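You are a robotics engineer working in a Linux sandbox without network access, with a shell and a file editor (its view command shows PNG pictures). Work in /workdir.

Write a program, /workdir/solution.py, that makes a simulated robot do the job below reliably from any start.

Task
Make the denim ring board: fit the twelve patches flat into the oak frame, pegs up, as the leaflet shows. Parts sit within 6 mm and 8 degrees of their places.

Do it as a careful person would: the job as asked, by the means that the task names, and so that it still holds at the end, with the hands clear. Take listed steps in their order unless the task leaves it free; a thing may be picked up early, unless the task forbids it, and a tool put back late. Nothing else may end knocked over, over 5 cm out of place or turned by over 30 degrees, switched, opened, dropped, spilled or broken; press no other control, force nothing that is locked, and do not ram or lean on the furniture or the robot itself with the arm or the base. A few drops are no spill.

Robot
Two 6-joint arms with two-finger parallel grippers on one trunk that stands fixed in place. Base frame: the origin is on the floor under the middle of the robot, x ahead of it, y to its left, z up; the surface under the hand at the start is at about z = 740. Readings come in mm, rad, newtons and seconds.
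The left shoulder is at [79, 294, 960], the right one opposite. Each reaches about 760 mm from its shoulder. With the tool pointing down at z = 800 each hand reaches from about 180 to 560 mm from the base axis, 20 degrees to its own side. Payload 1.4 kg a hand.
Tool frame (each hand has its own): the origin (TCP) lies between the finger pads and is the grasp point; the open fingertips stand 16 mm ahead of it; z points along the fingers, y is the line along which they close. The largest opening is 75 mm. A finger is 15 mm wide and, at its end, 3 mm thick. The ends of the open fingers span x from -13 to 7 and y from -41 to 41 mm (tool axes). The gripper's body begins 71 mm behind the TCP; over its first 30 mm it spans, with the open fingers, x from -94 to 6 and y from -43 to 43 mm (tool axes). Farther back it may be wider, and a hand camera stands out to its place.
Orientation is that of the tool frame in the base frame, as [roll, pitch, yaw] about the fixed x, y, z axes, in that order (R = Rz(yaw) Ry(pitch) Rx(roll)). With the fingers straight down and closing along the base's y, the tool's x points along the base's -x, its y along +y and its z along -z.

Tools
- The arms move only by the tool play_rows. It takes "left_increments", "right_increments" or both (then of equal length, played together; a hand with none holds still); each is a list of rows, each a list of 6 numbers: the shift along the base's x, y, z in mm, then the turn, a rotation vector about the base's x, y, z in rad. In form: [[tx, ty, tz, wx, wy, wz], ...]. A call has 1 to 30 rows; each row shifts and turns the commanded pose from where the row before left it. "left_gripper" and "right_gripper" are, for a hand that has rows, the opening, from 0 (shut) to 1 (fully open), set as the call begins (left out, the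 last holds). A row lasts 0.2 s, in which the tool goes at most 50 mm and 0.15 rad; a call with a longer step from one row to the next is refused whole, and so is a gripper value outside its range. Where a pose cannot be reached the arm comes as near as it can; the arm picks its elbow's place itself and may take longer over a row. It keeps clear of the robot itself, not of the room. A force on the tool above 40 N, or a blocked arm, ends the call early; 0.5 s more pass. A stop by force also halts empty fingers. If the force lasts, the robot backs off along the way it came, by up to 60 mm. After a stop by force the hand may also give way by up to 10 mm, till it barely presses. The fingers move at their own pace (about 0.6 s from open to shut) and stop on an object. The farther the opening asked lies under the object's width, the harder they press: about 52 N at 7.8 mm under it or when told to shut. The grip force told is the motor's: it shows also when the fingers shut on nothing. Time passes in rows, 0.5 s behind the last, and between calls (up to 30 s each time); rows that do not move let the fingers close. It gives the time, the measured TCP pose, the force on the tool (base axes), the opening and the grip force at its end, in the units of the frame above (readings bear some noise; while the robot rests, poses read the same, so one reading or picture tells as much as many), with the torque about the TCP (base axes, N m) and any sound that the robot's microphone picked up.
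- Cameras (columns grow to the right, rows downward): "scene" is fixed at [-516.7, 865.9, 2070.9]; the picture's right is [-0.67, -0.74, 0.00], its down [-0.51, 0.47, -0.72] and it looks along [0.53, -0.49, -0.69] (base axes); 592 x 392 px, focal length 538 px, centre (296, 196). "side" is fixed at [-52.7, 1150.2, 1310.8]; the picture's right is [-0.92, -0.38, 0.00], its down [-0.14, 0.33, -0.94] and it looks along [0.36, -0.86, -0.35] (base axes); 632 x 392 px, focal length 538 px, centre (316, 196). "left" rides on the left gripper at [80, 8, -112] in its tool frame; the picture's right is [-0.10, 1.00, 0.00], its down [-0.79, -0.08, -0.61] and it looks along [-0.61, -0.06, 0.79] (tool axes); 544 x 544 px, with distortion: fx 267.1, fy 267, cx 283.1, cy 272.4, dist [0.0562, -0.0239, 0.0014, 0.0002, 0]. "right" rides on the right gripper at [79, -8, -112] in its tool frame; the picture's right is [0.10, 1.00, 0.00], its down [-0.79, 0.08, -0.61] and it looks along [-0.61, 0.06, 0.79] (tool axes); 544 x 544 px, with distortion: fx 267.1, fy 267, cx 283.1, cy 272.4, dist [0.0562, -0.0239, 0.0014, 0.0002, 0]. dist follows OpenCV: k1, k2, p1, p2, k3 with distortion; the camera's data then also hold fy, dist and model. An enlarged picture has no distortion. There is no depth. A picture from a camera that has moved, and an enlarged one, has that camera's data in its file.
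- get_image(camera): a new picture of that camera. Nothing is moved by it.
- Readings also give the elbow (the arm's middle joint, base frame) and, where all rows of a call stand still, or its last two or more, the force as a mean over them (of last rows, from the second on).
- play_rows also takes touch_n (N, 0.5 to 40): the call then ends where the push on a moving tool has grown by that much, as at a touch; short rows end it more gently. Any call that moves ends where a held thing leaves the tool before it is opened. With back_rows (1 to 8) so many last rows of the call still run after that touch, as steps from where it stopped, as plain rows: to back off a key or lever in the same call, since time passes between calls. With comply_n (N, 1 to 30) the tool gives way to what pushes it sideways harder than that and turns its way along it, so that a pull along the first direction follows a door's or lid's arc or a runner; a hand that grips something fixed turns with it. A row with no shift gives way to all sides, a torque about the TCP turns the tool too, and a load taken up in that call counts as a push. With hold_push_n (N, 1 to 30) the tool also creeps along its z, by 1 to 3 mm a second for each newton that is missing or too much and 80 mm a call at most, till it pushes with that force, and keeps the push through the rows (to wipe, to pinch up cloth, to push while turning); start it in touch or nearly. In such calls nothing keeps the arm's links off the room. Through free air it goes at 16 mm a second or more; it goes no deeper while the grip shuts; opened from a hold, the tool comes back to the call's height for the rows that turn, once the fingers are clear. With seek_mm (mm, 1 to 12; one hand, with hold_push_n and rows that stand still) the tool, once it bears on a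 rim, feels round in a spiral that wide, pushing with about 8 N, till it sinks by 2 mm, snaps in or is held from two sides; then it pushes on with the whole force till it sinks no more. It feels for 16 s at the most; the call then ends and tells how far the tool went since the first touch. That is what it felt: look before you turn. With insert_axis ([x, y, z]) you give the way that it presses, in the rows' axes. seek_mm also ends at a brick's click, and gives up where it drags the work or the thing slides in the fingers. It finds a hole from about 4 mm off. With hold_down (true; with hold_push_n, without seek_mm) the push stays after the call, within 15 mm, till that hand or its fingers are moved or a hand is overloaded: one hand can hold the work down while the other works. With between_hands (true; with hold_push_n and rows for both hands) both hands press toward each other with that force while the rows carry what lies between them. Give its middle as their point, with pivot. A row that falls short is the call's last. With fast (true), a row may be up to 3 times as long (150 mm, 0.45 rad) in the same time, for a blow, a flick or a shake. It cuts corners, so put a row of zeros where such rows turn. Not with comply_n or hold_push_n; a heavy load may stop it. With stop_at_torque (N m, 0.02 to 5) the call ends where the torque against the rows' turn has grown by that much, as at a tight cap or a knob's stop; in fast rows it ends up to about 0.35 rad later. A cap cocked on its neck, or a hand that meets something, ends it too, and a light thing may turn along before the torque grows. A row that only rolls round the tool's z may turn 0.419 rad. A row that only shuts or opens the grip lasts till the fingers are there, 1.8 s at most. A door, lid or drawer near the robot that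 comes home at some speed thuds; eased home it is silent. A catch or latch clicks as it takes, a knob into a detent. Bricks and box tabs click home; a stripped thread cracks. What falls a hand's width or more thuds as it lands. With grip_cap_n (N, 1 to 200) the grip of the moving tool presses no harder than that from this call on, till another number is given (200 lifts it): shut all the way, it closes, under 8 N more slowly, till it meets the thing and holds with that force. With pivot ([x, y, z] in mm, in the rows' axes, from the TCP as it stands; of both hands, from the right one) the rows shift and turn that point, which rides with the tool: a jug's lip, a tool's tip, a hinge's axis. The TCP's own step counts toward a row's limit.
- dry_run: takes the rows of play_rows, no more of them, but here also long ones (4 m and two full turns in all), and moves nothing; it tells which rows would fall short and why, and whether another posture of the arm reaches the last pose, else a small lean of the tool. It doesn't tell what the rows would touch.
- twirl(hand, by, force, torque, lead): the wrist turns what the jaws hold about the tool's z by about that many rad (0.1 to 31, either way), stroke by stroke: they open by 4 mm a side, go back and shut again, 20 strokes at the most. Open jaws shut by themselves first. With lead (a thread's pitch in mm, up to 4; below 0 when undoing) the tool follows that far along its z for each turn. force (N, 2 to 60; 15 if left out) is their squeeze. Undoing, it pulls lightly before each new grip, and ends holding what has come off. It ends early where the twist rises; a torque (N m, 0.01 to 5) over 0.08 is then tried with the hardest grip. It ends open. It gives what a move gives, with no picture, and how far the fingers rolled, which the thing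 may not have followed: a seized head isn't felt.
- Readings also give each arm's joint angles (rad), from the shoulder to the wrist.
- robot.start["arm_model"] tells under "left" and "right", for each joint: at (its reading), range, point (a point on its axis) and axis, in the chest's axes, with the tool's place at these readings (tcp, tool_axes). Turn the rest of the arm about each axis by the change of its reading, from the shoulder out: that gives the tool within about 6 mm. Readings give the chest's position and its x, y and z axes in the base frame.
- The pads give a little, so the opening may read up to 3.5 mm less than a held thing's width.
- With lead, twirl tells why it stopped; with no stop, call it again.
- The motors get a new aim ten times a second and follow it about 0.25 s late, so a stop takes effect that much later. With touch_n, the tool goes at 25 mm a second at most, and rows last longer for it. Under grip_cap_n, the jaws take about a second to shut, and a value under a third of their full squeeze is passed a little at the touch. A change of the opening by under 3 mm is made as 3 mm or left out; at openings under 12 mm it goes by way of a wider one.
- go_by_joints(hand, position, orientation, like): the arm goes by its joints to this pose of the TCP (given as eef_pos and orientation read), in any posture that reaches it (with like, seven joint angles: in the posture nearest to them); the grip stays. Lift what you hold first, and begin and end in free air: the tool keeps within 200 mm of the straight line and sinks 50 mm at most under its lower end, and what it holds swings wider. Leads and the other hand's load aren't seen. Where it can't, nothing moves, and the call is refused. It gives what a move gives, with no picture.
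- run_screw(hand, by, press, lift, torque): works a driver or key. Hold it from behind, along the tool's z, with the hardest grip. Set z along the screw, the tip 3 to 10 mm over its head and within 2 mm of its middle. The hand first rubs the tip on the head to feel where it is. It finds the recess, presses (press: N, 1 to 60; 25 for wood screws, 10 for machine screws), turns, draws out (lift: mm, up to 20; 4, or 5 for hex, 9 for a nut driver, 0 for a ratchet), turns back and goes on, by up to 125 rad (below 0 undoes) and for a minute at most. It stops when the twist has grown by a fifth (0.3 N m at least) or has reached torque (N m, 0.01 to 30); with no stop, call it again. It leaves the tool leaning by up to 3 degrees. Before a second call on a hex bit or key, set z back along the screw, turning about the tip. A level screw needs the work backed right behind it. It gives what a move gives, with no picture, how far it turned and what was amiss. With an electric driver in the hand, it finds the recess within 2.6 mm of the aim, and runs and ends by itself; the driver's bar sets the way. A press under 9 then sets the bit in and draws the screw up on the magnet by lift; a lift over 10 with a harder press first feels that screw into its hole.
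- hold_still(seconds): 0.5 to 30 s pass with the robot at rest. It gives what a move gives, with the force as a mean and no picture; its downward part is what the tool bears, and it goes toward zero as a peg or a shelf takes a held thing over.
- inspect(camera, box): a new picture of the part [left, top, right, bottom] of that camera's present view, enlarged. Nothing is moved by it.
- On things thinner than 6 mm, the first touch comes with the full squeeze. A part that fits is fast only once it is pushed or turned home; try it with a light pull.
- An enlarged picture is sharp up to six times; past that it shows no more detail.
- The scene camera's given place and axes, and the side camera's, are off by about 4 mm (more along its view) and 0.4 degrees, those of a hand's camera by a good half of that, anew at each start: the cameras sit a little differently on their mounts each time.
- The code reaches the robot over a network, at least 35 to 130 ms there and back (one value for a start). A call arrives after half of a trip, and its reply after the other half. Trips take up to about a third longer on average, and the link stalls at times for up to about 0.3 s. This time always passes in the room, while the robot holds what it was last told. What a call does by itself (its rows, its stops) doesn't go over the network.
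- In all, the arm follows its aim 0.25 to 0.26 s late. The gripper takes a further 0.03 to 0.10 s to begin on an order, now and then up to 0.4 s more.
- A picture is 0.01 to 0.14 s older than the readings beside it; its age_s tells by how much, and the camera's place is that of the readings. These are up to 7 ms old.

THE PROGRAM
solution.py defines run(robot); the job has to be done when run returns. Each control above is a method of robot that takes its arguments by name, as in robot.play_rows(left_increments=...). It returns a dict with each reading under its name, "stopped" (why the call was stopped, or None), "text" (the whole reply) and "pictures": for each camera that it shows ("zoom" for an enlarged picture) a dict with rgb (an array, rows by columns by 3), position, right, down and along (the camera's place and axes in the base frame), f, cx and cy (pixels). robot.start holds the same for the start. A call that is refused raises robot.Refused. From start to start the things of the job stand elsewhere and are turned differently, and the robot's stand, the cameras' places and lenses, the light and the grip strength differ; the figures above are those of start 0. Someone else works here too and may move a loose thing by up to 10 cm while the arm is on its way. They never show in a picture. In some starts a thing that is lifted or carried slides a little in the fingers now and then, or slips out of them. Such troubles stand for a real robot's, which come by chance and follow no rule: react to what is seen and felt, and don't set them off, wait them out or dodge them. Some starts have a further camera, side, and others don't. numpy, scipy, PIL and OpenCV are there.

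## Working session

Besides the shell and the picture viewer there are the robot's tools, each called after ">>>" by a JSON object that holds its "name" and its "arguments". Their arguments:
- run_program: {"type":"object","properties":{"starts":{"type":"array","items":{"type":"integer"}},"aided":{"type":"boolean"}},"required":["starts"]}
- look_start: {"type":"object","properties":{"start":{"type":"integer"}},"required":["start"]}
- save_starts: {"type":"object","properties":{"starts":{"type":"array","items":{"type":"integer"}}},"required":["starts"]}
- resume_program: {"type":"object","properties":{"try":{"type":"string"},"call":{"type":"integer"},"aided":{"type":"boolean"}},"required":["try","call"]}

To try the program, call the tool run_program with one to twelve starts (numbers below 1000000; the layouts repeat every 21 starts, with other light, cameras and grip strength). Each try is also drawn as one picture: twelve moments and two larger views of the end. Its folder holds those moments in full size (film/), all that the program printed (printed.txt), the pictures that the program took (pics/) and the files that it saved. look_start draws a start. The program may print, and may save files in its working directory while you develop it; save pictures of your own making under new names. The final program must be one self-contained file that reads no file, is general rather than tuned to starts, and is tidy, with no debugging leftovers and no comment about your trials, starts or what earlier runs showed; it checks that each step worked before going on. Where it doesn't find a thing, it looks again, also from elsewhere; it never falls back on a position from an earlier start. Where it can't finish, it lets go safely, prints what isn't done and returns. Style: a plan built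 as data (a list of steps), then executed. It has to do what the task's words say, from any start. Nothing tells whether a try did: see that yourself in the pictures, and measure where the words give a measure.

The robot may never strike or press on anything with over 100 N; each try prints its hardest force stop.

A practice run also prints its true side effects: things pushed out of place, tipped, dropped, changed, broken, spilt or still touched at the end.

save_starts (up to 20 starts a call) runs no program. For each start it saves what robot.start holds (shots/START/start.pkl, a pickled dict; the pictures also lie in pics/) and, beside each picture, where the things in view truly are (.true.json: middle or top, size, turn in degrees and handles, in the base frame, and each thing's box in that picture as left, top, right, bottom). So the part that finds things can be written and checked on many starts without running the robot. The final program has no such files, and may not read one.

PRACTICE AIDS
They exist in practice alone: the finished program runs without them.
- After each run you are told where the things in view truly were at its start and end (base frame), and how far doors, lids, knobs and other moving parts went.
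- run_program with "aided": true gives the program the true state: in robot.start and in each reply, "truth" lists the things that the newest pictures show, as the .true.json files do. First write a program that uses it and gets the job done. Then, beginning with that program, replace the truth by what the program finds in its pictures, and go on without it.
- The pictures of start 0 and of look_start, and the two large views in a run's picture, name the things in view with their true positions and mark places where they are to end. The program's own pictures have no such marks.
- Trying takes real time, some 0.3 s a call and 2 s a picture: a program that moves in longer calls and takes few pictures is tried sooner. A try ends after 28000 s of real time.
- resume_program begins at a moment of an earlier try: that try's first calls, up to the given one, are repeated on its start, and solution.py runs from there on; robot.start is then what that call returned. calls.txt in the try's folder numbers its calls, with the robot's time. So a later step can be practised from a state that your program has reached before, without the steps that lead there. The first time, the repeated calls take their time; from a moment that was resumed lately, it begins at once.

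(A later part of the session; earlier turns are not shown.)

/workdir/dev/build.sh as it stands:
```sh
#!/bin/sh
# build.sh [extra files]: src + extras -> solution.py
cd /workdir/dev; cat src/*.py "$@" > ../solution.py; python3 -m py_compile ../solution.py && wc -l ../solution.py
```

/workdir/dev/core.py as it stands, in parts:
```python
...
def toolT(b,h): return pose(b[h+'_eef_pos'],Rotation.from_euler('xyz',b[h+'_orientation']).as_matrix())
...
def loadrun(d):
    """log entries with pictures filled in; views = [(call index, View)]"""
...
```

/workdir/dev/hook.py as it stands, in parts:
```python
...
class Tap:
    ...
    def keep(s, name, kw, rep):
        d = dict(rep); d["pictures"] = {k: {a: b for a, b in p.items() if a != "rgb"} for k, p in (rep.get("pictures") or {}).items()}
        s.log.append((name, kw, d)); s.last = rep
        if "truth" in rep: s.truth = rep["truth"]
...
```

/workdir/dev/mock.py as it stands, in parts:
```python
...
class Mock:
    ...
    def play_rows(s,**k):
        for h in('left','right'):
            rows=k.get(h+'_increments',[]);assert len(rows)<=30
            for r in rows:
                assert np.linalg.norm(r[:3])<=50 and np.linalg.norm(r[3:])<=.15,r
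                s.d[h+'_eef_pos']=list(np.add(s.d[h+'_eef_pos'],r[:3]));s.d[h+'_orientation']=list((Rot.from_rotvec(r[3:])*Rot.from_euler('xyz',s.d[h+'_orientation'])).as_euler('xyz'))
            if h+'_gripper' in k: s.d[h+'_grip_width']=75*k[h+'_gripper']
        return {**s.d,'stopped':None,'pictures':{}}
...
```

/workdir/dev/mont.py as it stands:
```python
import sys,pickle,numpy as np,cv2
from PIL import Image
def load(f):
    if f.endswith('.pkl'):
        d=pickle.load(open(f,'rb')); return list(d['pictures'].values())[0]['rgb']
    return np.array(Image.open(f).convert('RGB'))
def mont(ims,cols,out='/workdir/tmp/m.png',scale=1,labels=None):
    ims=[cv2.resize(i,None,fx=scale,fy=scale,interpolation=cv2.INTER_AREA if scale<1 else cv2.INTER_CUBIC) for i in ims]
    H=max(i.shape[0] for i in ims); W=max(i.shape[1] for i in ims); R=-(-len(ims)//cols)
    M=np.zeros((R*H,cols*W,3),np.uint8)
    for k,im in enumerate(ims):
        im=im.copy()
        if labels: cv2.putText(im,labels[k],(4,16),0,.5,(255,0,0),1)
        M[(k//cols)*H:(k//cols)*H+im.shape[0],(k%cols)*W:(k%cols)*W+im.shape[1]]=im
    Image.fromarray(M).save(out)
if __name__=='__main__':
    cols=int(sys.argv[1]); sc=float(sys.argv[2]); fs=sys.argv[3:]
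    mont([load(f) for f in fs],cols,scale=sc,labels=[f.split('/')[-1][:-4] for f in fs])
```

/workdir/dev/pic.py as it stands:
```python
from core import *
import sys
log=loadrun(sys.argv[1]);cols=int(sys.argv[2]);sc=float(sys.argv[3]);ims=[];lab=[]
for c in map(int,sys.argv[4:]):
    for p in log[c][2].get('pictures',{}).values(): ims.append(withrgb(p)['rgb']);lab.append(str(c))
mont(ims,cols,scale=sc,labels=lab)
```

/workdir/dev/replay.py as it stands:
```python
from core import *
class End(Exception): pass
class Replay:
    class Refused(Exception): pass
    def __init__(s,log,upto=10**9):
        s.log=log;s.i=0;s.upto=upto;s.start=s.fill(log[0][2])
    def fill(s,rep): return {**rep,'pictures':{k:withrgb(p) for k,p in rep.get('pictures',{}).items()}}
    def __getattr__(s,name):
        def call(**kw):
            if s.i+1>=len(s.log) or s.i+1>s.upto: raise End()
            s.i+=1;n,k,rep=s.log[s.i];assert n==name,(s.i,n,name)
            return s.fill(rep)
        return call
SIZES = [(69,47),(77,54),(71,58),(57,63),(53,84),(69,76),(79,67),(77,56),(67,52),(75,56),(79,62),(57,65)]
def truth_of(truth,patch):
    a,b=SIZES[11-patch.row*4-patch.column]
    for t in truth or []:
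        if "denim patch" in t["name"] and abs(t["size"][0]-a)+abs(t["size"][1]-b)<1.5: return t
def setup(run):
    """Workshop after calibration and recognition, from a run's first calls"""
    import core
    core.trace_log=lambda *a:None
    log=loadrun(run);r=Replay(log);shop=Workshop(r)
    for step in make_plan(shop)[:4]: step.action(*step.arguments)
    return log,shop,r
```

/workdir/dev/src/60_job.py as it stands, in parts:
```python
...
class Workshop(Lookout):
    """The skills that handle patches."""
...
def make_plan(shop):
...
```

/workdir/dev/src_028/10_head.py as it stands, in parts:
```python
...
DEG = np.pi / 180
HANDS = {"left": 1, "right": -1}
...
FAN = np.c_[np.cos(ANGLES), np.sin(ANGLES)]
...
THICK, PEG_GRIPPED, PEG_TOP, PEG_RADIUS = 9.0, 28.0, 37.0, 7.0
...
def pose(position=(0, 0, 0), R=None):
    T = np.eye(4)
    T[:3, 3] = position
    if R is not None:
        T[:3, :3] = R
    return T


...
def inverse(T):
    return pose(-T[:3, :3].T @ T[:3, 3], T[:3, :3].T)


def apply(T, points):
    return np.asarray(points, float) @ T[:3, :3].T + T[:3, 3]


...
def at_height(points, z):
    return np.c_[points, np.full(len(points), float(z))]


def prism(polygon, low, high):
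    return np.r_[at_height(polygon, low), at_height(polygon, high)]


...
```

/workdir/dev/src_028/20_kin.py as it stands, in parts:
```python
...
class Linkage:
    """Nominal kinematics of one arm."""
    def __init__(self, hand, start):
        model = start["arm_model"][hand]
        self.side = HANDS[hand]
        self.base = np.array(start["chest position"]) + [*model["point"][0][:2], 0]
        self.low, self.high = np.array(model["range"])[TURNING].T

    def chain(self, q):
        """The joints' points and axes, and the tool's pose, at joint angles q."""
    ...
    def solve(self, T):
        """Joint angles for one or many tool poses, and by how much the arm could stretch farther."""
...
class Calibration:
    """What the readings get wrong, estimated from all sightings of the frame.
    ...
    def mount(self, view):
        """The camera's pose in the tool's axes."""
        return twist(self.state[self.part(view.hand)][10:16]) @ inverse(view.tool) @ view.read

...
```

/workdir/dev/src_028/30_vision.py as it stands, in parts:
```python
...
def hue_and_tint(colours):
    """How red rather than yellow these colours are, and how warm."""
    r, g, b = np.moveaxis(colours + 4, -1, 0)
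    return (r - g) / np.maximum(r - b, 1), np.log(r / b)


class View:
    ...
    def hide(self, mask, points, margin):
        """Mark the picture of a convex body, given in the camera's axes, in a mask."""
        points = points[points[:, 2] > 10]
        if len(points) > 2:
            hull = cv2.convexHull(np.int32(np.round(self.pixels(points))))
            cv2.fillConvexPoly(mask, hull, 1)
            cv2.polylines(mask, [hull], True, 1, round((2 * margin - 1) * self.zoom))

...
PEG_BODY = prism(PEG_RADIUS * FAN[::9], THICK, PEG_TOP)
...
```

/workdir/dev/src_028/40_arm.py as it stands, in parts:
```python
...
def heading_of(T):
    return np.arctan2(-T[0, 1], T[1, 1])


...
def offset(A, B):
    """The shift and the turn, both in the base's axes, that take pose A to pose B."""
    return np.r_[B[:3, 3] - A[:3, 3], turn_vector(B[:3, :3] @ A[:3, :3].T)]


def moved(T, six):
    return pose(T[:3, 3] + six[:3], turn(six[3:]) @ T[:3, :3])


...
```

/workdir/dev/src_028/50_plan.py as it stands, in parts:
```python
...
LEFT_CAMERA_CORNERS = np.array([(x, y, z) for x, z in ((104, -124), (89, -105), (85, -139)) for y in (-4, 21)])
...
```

View /workdir/tmp/m.png

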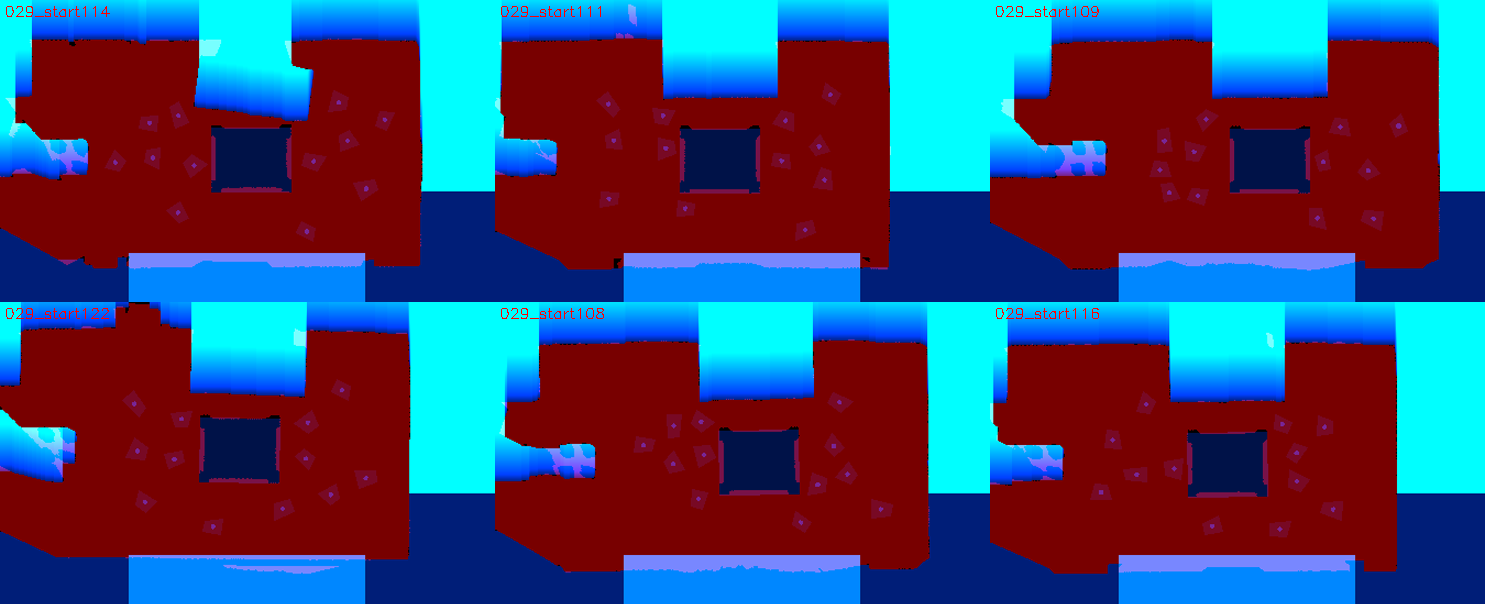

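```bash
cd /workdir/dev; awk '$1>=262 && $1<=345' ../runs/029_start105/trace.txt | cut -c1-150 | grep -v seat; python3 - <<'EOF'
from core import *
log=loadrun('029_start114')
for i in (134,135,136): r=log[i][2];print(i,np.round(r['right_eef_pos']),np.round(r['right_joint angles'],2))
import glob,re
mx={}
for d in sorted(glob.glob('/workdir/runs/02[6-9]_*')):
    L=pickle.load(open(d+'/log.pk','rb'))
    print(d[-12:],[max(r[h+'_joint angles'][0] for n,k,r in L if h+'_joint angles' in r) for h in HANDS],[(l.split()[0],l.split()[3],l.split()[5]) for l in open(d+'/trace.txt') if ' fit share' in l and float(l.split()[3])>0.62 and '114' not in d][:14])
EOF
```

```text
264 sight #2 [6.6 -4.9 18.3][0.4 -0.1 0.7] TRUE[7.3 -6.0 27.0 65.0 1.0 1.0]
268 sight #2 [7.4 -4.4 0.3][0.4 0.0 0.9] TRUE[8.3 -5.0 9.0 47.0 1.0 1.0]
272 sight #2 [-1.3 1.6 0.0][-0.1 -0.5 -0.6] TRUE[-0.7 1.0 9.0 47.0 -1.0 0.0]
277 carry cream #1 cost 5.0 right hd -5 tilt 43 from [700.6 -206.1 740.0 -175.0 0.0] to frame
284 at peg [0.2 0.2 -0.9] lag 7 F[-3.5 -0.9 1.1]
285 way [-0.5 -14.2][0.0 1.0][6.1]
290 sight #1 [0.0 -15.9 61.4][-0.3 -0.1 -0.9] TRUE[0.7 -14.8 70.0 107.0 -1.0 1.0]
294 sight #1 [-6.7 -14.8 18.9][-0.0 -0.1 0.8] TRUE[-6.3 -14.8 28.0 65.0 1.0 0.0]
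298 sight #1 [0.1 -14.5 16.4][0.0 -0.0 0.1] TRUE[1.7 -13.8 25.0 62.0 0.0 0.0]
302 frame share 0.74 n 201
302 sight #1 [-0.0 -14.2 0.1][0.1 -0.0 0.1] TRUE[1.7 -13.8 9.0 46.0 0.0 0.0]
305 fit share 0.58 n 33
306 fit share 0.57 n 30
306 trouble cream patch 2 of row 1 the patch doesn't show in the hand
322 carry cream #1 cost 1.2 right hd -25 tilt 30 from [599.9 -260.4 740.0 -145.1 0.0] to frame
328 at peg [-1.0 0.0 -0.4] lag 9 F[-1.8 0.4 0.2]
329 way [-0.5 -13.2][0.0 1.0][6.0]
334 sight #1 [-3.7 -15.4 57.9][-0.3 -0.0 -0.2] TRUE[-3.3 -15.8 67.0 104.0 -1.0 0.0]
338 sight #1 [-4.2 -13.0 21.0][0.2 -0.1 0.2] TRUE[-3.3 -13.8 30.0 68.0 0.0 0.0]
342 sight #1 [-0.6 -15.1 16.8][-0.3 -0.1 0.2] TRUE[0.7 -13.8 26.0 63.0 0.0 0.0]
134 [285. 276. 827.] [1.21 1.07 0.   0.94 0.45 1.61 0.06]
135 [317. 100. 831.] [1.11 0.56 0.   1.84 0.13 2.04 0.56]
136 [316. 100. 832.] [1.12 0.56 0.   1.85 0.13 2.04 0.56]
/026_start13 [0.97, 1.194] [('265', '0.82', '50')]
/026_start14 [0.887, 1.004] [('446', '0.85', '50')]
s/026_start5 [0.981, 1.278] []
/027_start12 [1.019, 1.035] [('383', '0.87', '51'), ('391', '0.71', '42'), ('395', '0.70', '41')]
/027_start16 [0.843, 0.979] []
/027_start18 [0.951, 1.08] [('702', '0.74', '42'), ('706', '0.78', '44')]
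/028_start15 [1.047, 1.049] [('302', '0.88', '58')]
/028_start16 [1.059, 1.014] []
/028_start17 [0.867, 1.042] [('143', '0.90', '61'), ('321', '0.85', '55'), ('434', '0.90', '69'), ('435', '0.89', '61')]
/028_start19 [1.065, 0.983] [('140', '0.88', '60'), ('356', '0.80', '53'), ('360', '0.80', '53'), ('364', '0.80', '53'), ('368', '0.80', '53'), ('372', '0.80', '53'), ('376', '0.80', '53')]
s/028_start2 [1.175, 0.97] [('136', '0.84', '41')]
s/028_start7 [0.984, 0.929] []
029_start105 [0.983, 0.967] [('209', '0.83', '44')]
029_start106 [0.993, 0.977] [('203', '0.84', '45'), ('295', '0.84', '64')]
029_start108 [1.054, 0.99] [('259', '0.74', '55')]
029_start109 [0.979, 1.019] []
029_start111 [1.009, 0.93] [('127', '0.87', '60'), ('290', '0.85', '56'), ('380', '0.89', '65'), ('632', '0.88', '28')]
029_start112 [0.99, 0.635] []
029_start113 [1.107, 1.075] [('588', '0.86', '48'), ('592', '0.79', '44'), ('596', '0.68', '38'), ('600', '0.77', '43'), ('604', '0.75', '42'), ('608', '0.73', '41')]
029_start114 [1.114, 1.23] []
029_start115 [1.061, 1.105] [('92', '0.75', '33')]
029_start116 [0.923, 1.026] [('625', '0.84', '47'), ('629', '0.82', '46'), ('633', '0.82', '46'), ('637', '0.84', '47'), ('641', '0.80', '45')]
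029_start119 [0.89, 1.007] [('461', '0.86', '49')]
029_start122 [0.869, 1.035] [('326', '0.89', '53'), ('437', '0.90', '61'), ('599', '0.84', '54'), ('603', '0.86', '55')]
```

>>> {"name": "save_starts", "arguments": {"starts": [200,201,202,203,204,205,206,207,208,210,211,212,213,214,215,216,217,218,219,220]}}

```text
shots/200: start.pkl, pics/000_scene.true.json, pics/000_right.true.json, pics/000_left.true.json, pics/000_side.true.json
shots/201: start.pkl, pics/000_scene.true.json, pics/000_right.true.json, pics/000_left.true.json, pics/000_side.true.json
shots/202: start.pkl, pics/000_scene.true.json, pics/000_right.true.json, pics/000_left.true.json, pics/000_side.true.json
shots/203: start.pkl, pics/000_scene.true.json, pics/000_right.true.json, pics/000_left.true.json, pics/000_side.true.json
shots/204: start.pkl, pics/000_scene.true.json, pics/000_right.true.json, pics/000_left.true.json, pics/000_side.true.json
shots/205: start.pkl, pics/000_scene.true.json, pics/000_right.true.json, pics/000_left.true.json, pics/000_side.true.json
shots/206: start.pkl, pics/000_scene.true.json, pics/000_right.true.json, pics/000_left.true.json, pics/000_side.true.json
shots/207: start.pkl, pics/000_scene.true.json, pics/000_right.true.json, pics/000_left.true.json, pics/000_side.true.json
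shots/208: start.pkl, pics/000_scene.true.json, pics/000_right.true.json, pics/000_left.true.json, pics/000_side.true.json
shots/210: start.pkl, pics/000_scene.true.json, pics/000_right.true.json, pics/000_left.true.json, pics/000_side.true.json
shots/211: start.pkl, pics/000_scene.true.json, pics/000_right.true.json, pics/000_left.true.json, pics/000_side.true.json
shots/212: start.pkl, pics/000_scene.true.json, pics/000_right.true.json, pics/000_left.true.json, pics/000_side.true.json
shots/213: start.pkl, pics/000_scene.true.json, pics/000_right.true.json, pics/000_left.true.json, pics/000_side.true.json
shots/214: start.pkl, pics/000_scene.true.json, pics/000_right.true.json, pics/000_left.true.json, pics/000_side.true.json
shots/215: start.pkl, pics/000_scene.true.json, pics/000_right.true.json, pics/000_left.true.json, pics/000_side.true.json
shots/216: start.pkl, pics/000_scene.true.json, pics/000_right.true.json, pics/000_left.true.json, pics/000_side.true.json
shots/217: start.pkl, pics/000_scene.true.json, pics/000_right.true.json, pics/000_left.true.json, pics/000_side.true.json
shots/218: start.pkl, pics/000_scene.true.json, pics/000_right.true.json, pics/000_left.true.json, pics/000_side.true.json
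shots/219: start.pkl, pics/000_scene.true.json, pics/000_right.true.json, pics/000_left.true.json, pics/000_side.true.json
shots/220: start.pkl, pics/000_scene.true.json, pics/000_right.true.json, pics/000_left.true.json, pics/000_side.true.json
```

```bash
cd /workdir/dev; python3 - <<'EOF'
from core import *
log=loadrun('029_start114')
c=toolT(log[134][2],'right')
for row in log[135][1]['right_increments']: c=moved(c,np.array(row));P=apply(c,LEFT_CAMERA_CORNERS*(1,-1,1));print(c[:3,3].round(),round(heading_of(c)/DEG),P[P[:,0].argmin()].round())
c=toolT(log[136][2],'right');print(apply(c,LEFT_CAMERA_CORNERS*(1,-1,1)).round())
import glob
for d in sorted(glob.glob('/workdir/shots/*'),key=lambda d:int(d.split('/')[-1])):
    s=pickle.load(open(d+'/start.pkl','rb'));o=d.split('/')[-1]+' '
    for h in HANDS:
        im=s['pictures'][h]['rgb'].astype('float32');hue,tint=hue_and_tint(cv2.blur(im,(3,3))[:220]);m=tint>.3
        g=im[:220,:,1];noise=np.median(abs(g-cv2.GaussianBlur(g,(0,0),1.5))[m])
        o+='| %.2f %.2f %3d n%.1f f%.2f '%(np.median(hue[m]),np.median(tint[m]),np.median(g[m]),noise,m.mean())
    print(o,round(s['right_eef_pos'][1]))
EOF
python3 pic.py 029_start105 4 0.7 301 305 306 302
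```

```text
[288. 252. 828.] 59 [203. 117. 856.]
[291. 229. 828.] 54 [194. 102. 855.]
[295. 205. 828.] 48 [186.  88. 855.]
[298. 181. 828.] 43 [178.  75. 855.]
[301. 157. 828.] 38 [172.  63. 854.]
[304. 133. 828.] 32 [167.  52. 854.]
[308. 109. 829.] 27 [163.  41. 854.]
[311.  85. 829.] 21 [160.  31. 853.]
[314.  61. 829.] 16 [159.  22. 853.]
[318.  37. 829.] 10 [159.  13. 852.]
[321.  13. 829.] 5 [161.   4. 852.]
[324. -11. 829.] -1 [164. -29. 853.]
[328. -35. 830.] -6 [166. -38. 852.]
[331. -59. 830.] -12 [170. -46. 852.]
[334. -83. 830.] -17 [175. -55. 852.]
[ 338. -107.  830.] -22 [182. -64. 851.]
[ 341. -130.  830.] -28 [190. -73. 851.]
[ 344. -154.  830.] -33 [199. -83. 851.]
[ 348. -178.  831.] -39 [210. -93. 851.]
[ 351. -202.  831.] -44 [ 222. -104.  850.]
[ 354. -226.  831.] -50 [ 235. -116.  850.]
[[167.  41. 851.]
 [177.  18. 851.]
 [189.  50. 848.]
 [199.  27. 848.]
 [170.  43. 875.]
 [180.  20. 875.]]
0 | 0.26 0.72 192 n0.5 f0.95 | 0.28 0.76 138 n0.9 f0.69  -512
1 | 0.32 0.78 135 n0.5 f0.97 | 0.29 0.76 101 n0.4 f0.91  -458
2 | 0.24 0.67 145 n0.4 f0.95 | 0.32 0.79 109 n1.4 f0.97  -10
3 | 0.21 0.61 190 n1.1 f0.85 | 0.31 0.75 130 n0.9 f0.86  -439
4 | 0.20 0.63 170 n1.1 f0.89 | 0.27 0.78 122 n0.5 f0.88  -450
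5 | 0.27 0.73 151 n0.5 f0.94 | 0.30 0.79 137 n0.7 f0.68  -400
6 | 0.26 0.80 137 n0.8 f0.97 | 0.25 0.78 137 n0.7 f0.70  -386
7 | 0.22 0.66 153 n0.6 f0.94 | 0.30 0.79 115 n0.4 f0.91  -523
8 | 0.20 0.67 168 n0.5 f0.94 | 0.30 0.84 108 n1.0 f0.95  -52
9 | 0.27 0.67 166 n0.9 f0.98 | 0.21 0.64 124 n0.4 f0.87  -21
10 | 0.23 0.58 195 n1.0 f0.94 | 0.21 0.63 134 n0.7 f0.81  -372
11 | 0.21 0.72 156 n0.5 f0.97 | 0.33 0.84 110 n0.6 f0.94  -405
12 | 0.21 0.69 146 n0.9 f0.97 | 0.27 0.75 111 n0.5 f0.83  -434
13 | 0.23 0.68 173 n1.5 f0.94 | 0.28 0.73 124 n0.6 f0.81  -447
14 | 0.22 0.65 147 n0.6 f0.88 | 0.24 0.70 127 n0.8 f0.95  -135
15 | 0.26 0.63 171 n0.6 f1.00 | 0.27 0.69 111 n1.0 f0.83  -426
16 | 0.19 0.66 182 n1.1 f0.96 | 0.23 0.62 151 n1.3 f0.92  -16
17 | 0.26 0.67 151 n0.8 f0.93 | 0.27 0.74 129 n1.3 f0.80  -391
18 | 0.13 0.56 174 n0.8 f0.84 | 0.29 0.73 112 n0.5 f0.81  -431
19 | 0.28 0.77 186 n1.3 f0.98 | 0.31 0.84 130 n1.2 f0.96  -100
200 | 0.26 0.65 121 n0.5 f0.96 | 0.23 0.63 117 n0.9 f0.91  -79
201 | 0.32 0.77 149 n1.0 f0.92 | 0.34 0.80 130 n1.0 f0.97  -107
202 | 0.21 0.68 129 n0.8 f0.97 | 0.24 0.70 126 n1.3 f0.80  -447
203 | 0.31 0.84 130 n0.4 f0.97 | 0.33 0.85 115 n1.6 f0.93  -193
204 | 0.25 0.70 162 n0.8 f1.00 | 0.24 0.70 127 n0.9 f0.84  -424
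205 | 0.27 0.72 182 n0.7 f0.97 | 0.34 0.84 103 n0.8 f0.97  -388
206 | 0.24 0.71 159 n1.3 f0.96 | 0.26 0.73 113 n1.3 f0.94  1
207 | 0.28 0.71 145 n0.7 f0.96 | 0.27 0.69 147 n1.1 f0.91  -431
208 | 0.33 0.79 152 n0.6 f0.98 | 0.29 0.71 116 n0.8 f0.75  -459
210 | 0.24 0.77 157 n1.2 f0.97 | 0.27 0.73 122 n0.5 f0.65  -512
211 | 0.24 0.70 154 n1.1 f0.99 | 0.28 0.77 124 n0.6 f0.94  -457
212 | 0.17 0.60 139 n1.0 f0.89 | 0.15 0.56 138 n0.6 f0.92  -8
213 | 0.18 0.58 145 n0.5 f0.94 | 0.27 0.75 105 n0.5 f0.96  -115
214 | 0.23 0.73 132 n1.4 f0.98 | 0.22 0.75 131 n1.1 f0.96  -111
215 | 0.31 0.73 145 n1.3 f0.93 | 0.30 0.73 112 n0.9 f0.72  -399
216 | 0.30 0.79 157 n0.5 f0.98 | 0.32 0.81 100 n0.7 f0.96  -385
217 | 0.35 0.82 126 n1.0 f0.94 | 0.28 0.73 124 n0.6 f0.95  -142
218 | 0.24 0.69 186 n1.3 f0.94 | 0.27 0.77 140 n0.5 f0.88  -64
219 | 0.27 0.72 167 n0.4 f0.98 | 0.22 0.68 127 n1.1 f0.90  -14
220 | 0.25 0.68 134 n1.2 f0.81 | 0.19 0.63 109 n1.2 f0.81  -372
```

View /workdir/tmp/m.png

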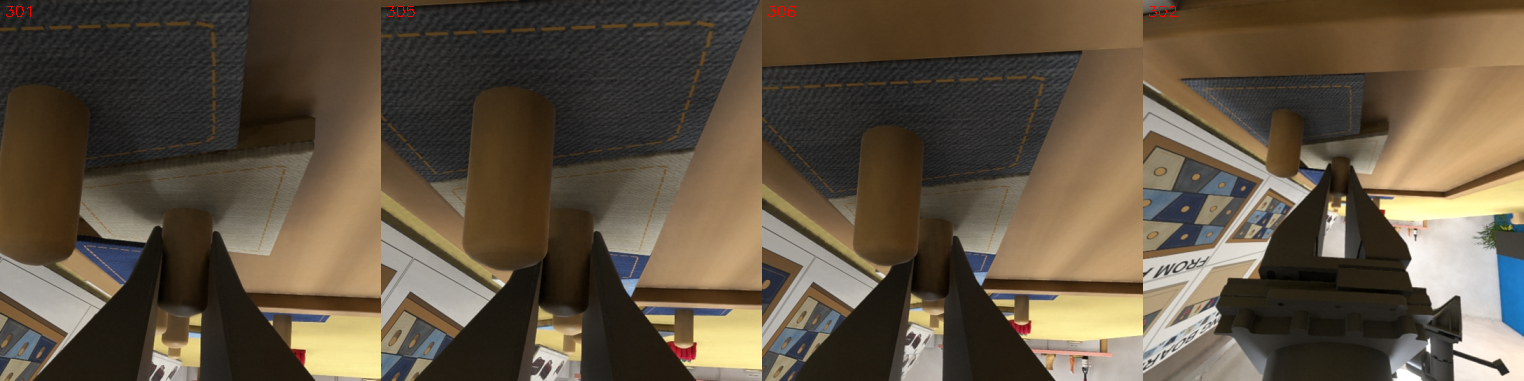

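```bash
cd /workdir/dev; cat > t50.py <<'EOF'
from replay import *
import core,sys
core.trace_log=lambda *a:None
old=Workshop.is_bare
def is_bare(self,spot):
    look=self.arm.look;keep=[]
    self.arm.look=lambda:(keep.append(look()),keep[0])[1]
    res=old(self,spot);del self.arm.look;view=keep[0]
    hidden, carried = view.blind.copy(), inverse(self.calibration.mount(view)) @ self.arm.held
    view.hide(hidden, apply(carried, prism(self.arm.load.outline, 0, THICK)), 8);view.hide(hidden, apply(carried, PEG_BODY), 8)
    area=np.zeros_like(hidden);view.hide(area,apply(inverse(self.camera),spot+at_height(45*FAN,THICK/2)),1)
    tint=hue_and_tint(cv2.GaussianBlur(view.rgb,(0,0),1))[1]
    g=cv2.morphologyEx(tint,cv2.MORPH_GRADIENT,np.ones((5,5),np.uint8))[area>hidden]
    print(run,r.i,res,len(g),[(g>t).sum() for t in (.15,.2,.25,.3)],flush=True)
    return res
Workshop.is_bare=is_bare
for run in sys.argv[1:]:
    log=loadrun(run);r=Replay(log,470);shop=Workshop(r)
    try:
        for step in make_plan(shop): step.action(*step.arguments)
    except (End,AssertionError) as e: print('end',r.i,e)
EOF
(python3 t50.py 029_start114 029_start106 029_start105 029_start115 > /tmp/a.txt &  python3 t50.py 029_start113 029_start116 029_start119 029_start122 > /tmp/b.txt; wait); cat /tmp/a.txt /tmp/b.txt | sed 's/np.int64//g'
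cat > exp_jam.py <<'EOF'

def run(robot):
    cal = Calibration({hand: Linkage(hand, START) for hand in HANDS})
    L = cal.linkages["right"]
    r = robot.play_rows(right_increments=[[0]*6])
    T = pose(r["right_eef_pos"], Rotation.from_euler("xyz", r["right_orientation"]).as_matrix())
    q = L.solve(T)[0]; print(q, r["right_joint angles"])
    G = L.chain(np.clip(q, L.low + 0.1, L.high - 0.1))[2] @ inverse(L.chain(q)[2]) @ T
    r = robot.play_rows(right_increments=[offset(T, G).tolist()]); print(r["right_joint angles"], r["text"][-420:])
    try:
        G = L.chain(np.clip(q, L.low + 0.2, L.high - 0.2))[2] @ inverse(L.chain(q)[2]) @ T
        r = robot.go_by_joints(hand="right", position=G[:3, 3].tolist(), orientation=Rotation.from_matrix(G[:3, :3]).as_euler("xyz").tolist()); print(G[:3, 3], r["right_eef_pos"], r["right_joint angles"], r["text"][-420:])
    except robot.Refused as e: print("refused", e)
    r = robot.play_rows(right_increments=[[0, 20, 0, 0, 0, 0]] * 3); print(r["right_eef_pos"], r["text"][-320:])
EOF
python3 - <<'EOF'
import pickle
s=pickle.load(open('/workdir/runs/029_start114/log.pk','rb'))[0][2]
open('/workdir/dev/exp_jam0.py','w').write('\nSTART='+repr({k:s[k] for k in('arm_model','chest position')})+'\n')
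EOF
./build.sh exp_jam0.py exp_jam.py; grep -n -i "blocked\|666\.[0-9]\|667\.[0-9]" ../runs/029_start114/calls.txt | cut -c1-150 | head
```

```text
029_start114 128 False 17359 [(2), (0), (0), (0)]
029_start114 133 False 16562 [(0), (0), (0), (0)]
029_start114 147 False 13422 [(0), (0), (0), (0)]
029_start114 152 False 14087 [(0), (0), (0), (0)]
029_start114 244 True 13934 [(0), (0), (0), (0)]
029_start114 337 True 13020 [(0), (0), (0), (0)]
029_start114 383 True 7094 [(0), (0), (0), (0)]
end 470 
029_start106 157 True 7585 [(0), (0), (0), (0)]
029_start106 204 False 16373 [(366), (272), (233), (179)]
029_start106 209 True 18733 [(16), (0), (0), (0)]
029_start106 296 True 17106 [(5), (0), (0), (0)]
end 470 
029_start105 94 True 7943 [(0), (0), (0), (0)]
029_start105 210 True 20435 [(0), (0), (0), (0)]
029_start105 311 True 19006 [(0), (0), (0), (0)]
end 470 
029_start115 93 True 16445 [(0), (0), (0), (0)]
029_start115 138 True 8400 [(0), (0), (0), (0)]
029_start115 221 True 7885 [(0), (0), (0), (0)]
end 470 
029_start113 95 True 6648 [(0), (0), (0), (0)]
029_start113 145 True 9153 [(0), (0), (0), (0)]
029_start113 225 True 7482 [(0), (0), (0), (0)]
end 470 
029_start116 93 True 11525 [(0), (0), (0), (0)]
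029_start116 144 True 14719 [(0), (0), (0), (0)]
029_start116 230 True 8245 [(0), (0), (0), (0)]
029_start116 289 True 6952 [(0), (0), (0), (0)]
end 470 
029_start119 94 True 7732 [(0), (0), (0), (0)]
029_start119 144 True 17245 [(0), (0), (0), (0)]
029_start119 310 True 13316 [(0), (0), (0), (0)]
029_start119 360 True 7283 [(0), (0), (0), (0)]
029_start119 462 True 16937 [(0), (0), (0), (0)]
end 470 
029_start122 93 True 6908 [(0), (0), (0), (0)]
029_start122 151 True 18150 [(0), (0), (0), (0)]
029_start122 239 True 13347 [(0), (0), (0), (0)]
029_start122 327 True 16969 [(0), (0), (0), (0)]
end 470 
1783 ../solution.py
518:518 666.5 s play_rows
519:519 667.4 s play_rows
```

>>> {"name": "resume_program", "arguments": {"try": "029_start114", "call": 520, "aided": true}}

```text
start 114: the program ran to its end; ended at 673 s after 4 calls; force stops 0; side effects: none; picture: runs/031_start114/film.png
truly, at the start (base frame, mm): dark denim patch middle [250.0, -224.0, 758.0], turned -122.0 degrees; pale denim patch middle [520.0, 337.0, 758.0], turned 166.0 degrees; grey denim patch middle [579.0, -370.0, 758.0], turned -70.0 degrees; cream denim patch middle [648.0, 350.0, 758.0], turned 171.0 degrees; grey denim patch middle [671.0, 250.0, 758.0], turned 115.0 degrees; cream denim patch middle [406.0, -436.0, 758.0], turned -159.0 degrees; dark denim patch middle [491.0, 191.0, 758.0], turned 135.0 degrees; pale denim patch middle [501.0, -248.0, 758.0], turned 72.0 degrees; pale denim patch middle [657.0, -503.0, 758.0], turned -22.0 degrees; dark denim patch middle [501.0, 468.0, 758.0], turned -28.0 degrees; cream denim patch middle [717.0, -341.0, 758.0], turned 168.0 degrees; grey denim patch middle [315.0, 248.0, 758.0], turned -62.0 degrees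; oak frame middle [510.0, -20.0, 749.0], turned -90.0 degrees; red square mop pad middle [480.0, 595.0, 753.0], turned -100.0 degrees
truly, at the end (base frame, mm): dark denim patch middle [250.0, -224.0, 758.0], turned -122.0 degrees; pale denim patch middle [520.0, 337.0, 758.0], turned 166.0 degrees; grey denim patch middle [579.0, -370.0, 758.0], turned -70.0 degrees; cream denim patch middle [648.0, 350.0, 758.0], turned 171.0 degrees; grey denim patch middle [511.0, 70.0, 767.0], turned -90.0 degrees; cream denim patch middle [511.0, 24.0, 767.0], turned -90.0 degrees; dark denim patch middle [512.0, -37.0, 767.0], turned -90.0 degrees; pale denim patch middle [511.0, -98.0, 767.0], turned -90.0 degrees; pale denim patch middle [573.0, 63.0, 767.0], turned -90.0 degrees; dark denim patch middle [572.0, 5.0, 767.0], turned -90.0 degrees; cream denim patch middle [568.0, -58.0, 767.0], turned -90.0 degrees; grey denim patch middle [567.0, -109.0, 767.0], turned -90.0 degrees; red square mop pad middle [480.0, 595.0, 753.0], turned -100.0 degrees; teal square mop pad middle [477.0, 670.0, 753.0], turned -82.0 degrees; red square mop pad middle [555.0, 592.0, 753.0], turned -76.0 degrees
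[-0.74649786  0.56837707  1.40214973  1.56292928  1.59866987  0.02598403] [-0.747, 0.569, 0.0, 1.401, 1.564, 1.599, 0.026]
[-0.747, 0.569, 0.0, 1.401, 1.564, 1.599, 0.026] .599, 0.026]
right_elbow: [179.0, -410.1, 1182.0]
right hand out of reach, approached as far as the arm can: row 1 (row 1: joint 4 at its end (1 is at the shoulder); short by 31.0 mm and 0.122 rad)
right joints allow a turn about the tool's z of: [0.0, 0.0]
chest position: [0.0, 0.0, 960.0]
chest axes: [[1.0, 0.0, 0.0], [0.0, 1.0, 0.0], [0.0, 0.0, 1.0]]
hardest press of base, trunk or arm so far: 31 N
stops so far: 1
[ 298.69395503 -525.56718039  912.66862487] [271.0, -497.1, 928.4] [-0.737, 0.565, 0.0, 1.414, 1.501, 1.602, 0.023] per_force: 42.4
right_joint angles: [-0.737, 0.565, 0.0, 1.414, 1.501, 1.602, 0.023]
right_elbow: [180.0, -409.2, 1183.1]
the right forearm leant on something, up to 23 N
chest position: [0.0, -0.1, 960.0]
chest axes: [[1.0, 0.0, 0.0], [0.0, 1.0, 0.0], [0.0, 0.0, 1.0]]
hardest press of base, trunk or arm so far: 31 N
stops so far: 2
stopped (right hand): the arm was blocked; the commanded pose is now the measured one
[272.5, -442.3, 925.5]  angles: [-0.616, 0.431, 0.0, 1.625, 1.415, 1.567, 0.14]
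right_elbow: [166.0, -375.0, 1200.3]
right joints allow a turn about the tool's z of: [1.92, -2.269]
chest position: [0.0, 0.0, 960.0]
chest axes: [[1.0, 0.0, 0.0], [0.0, 1.0, 0.0], [0.0, 0.0, 1.0]]
hardest press of base, trunk or arm so far: 31 N
stops so far: 2
```

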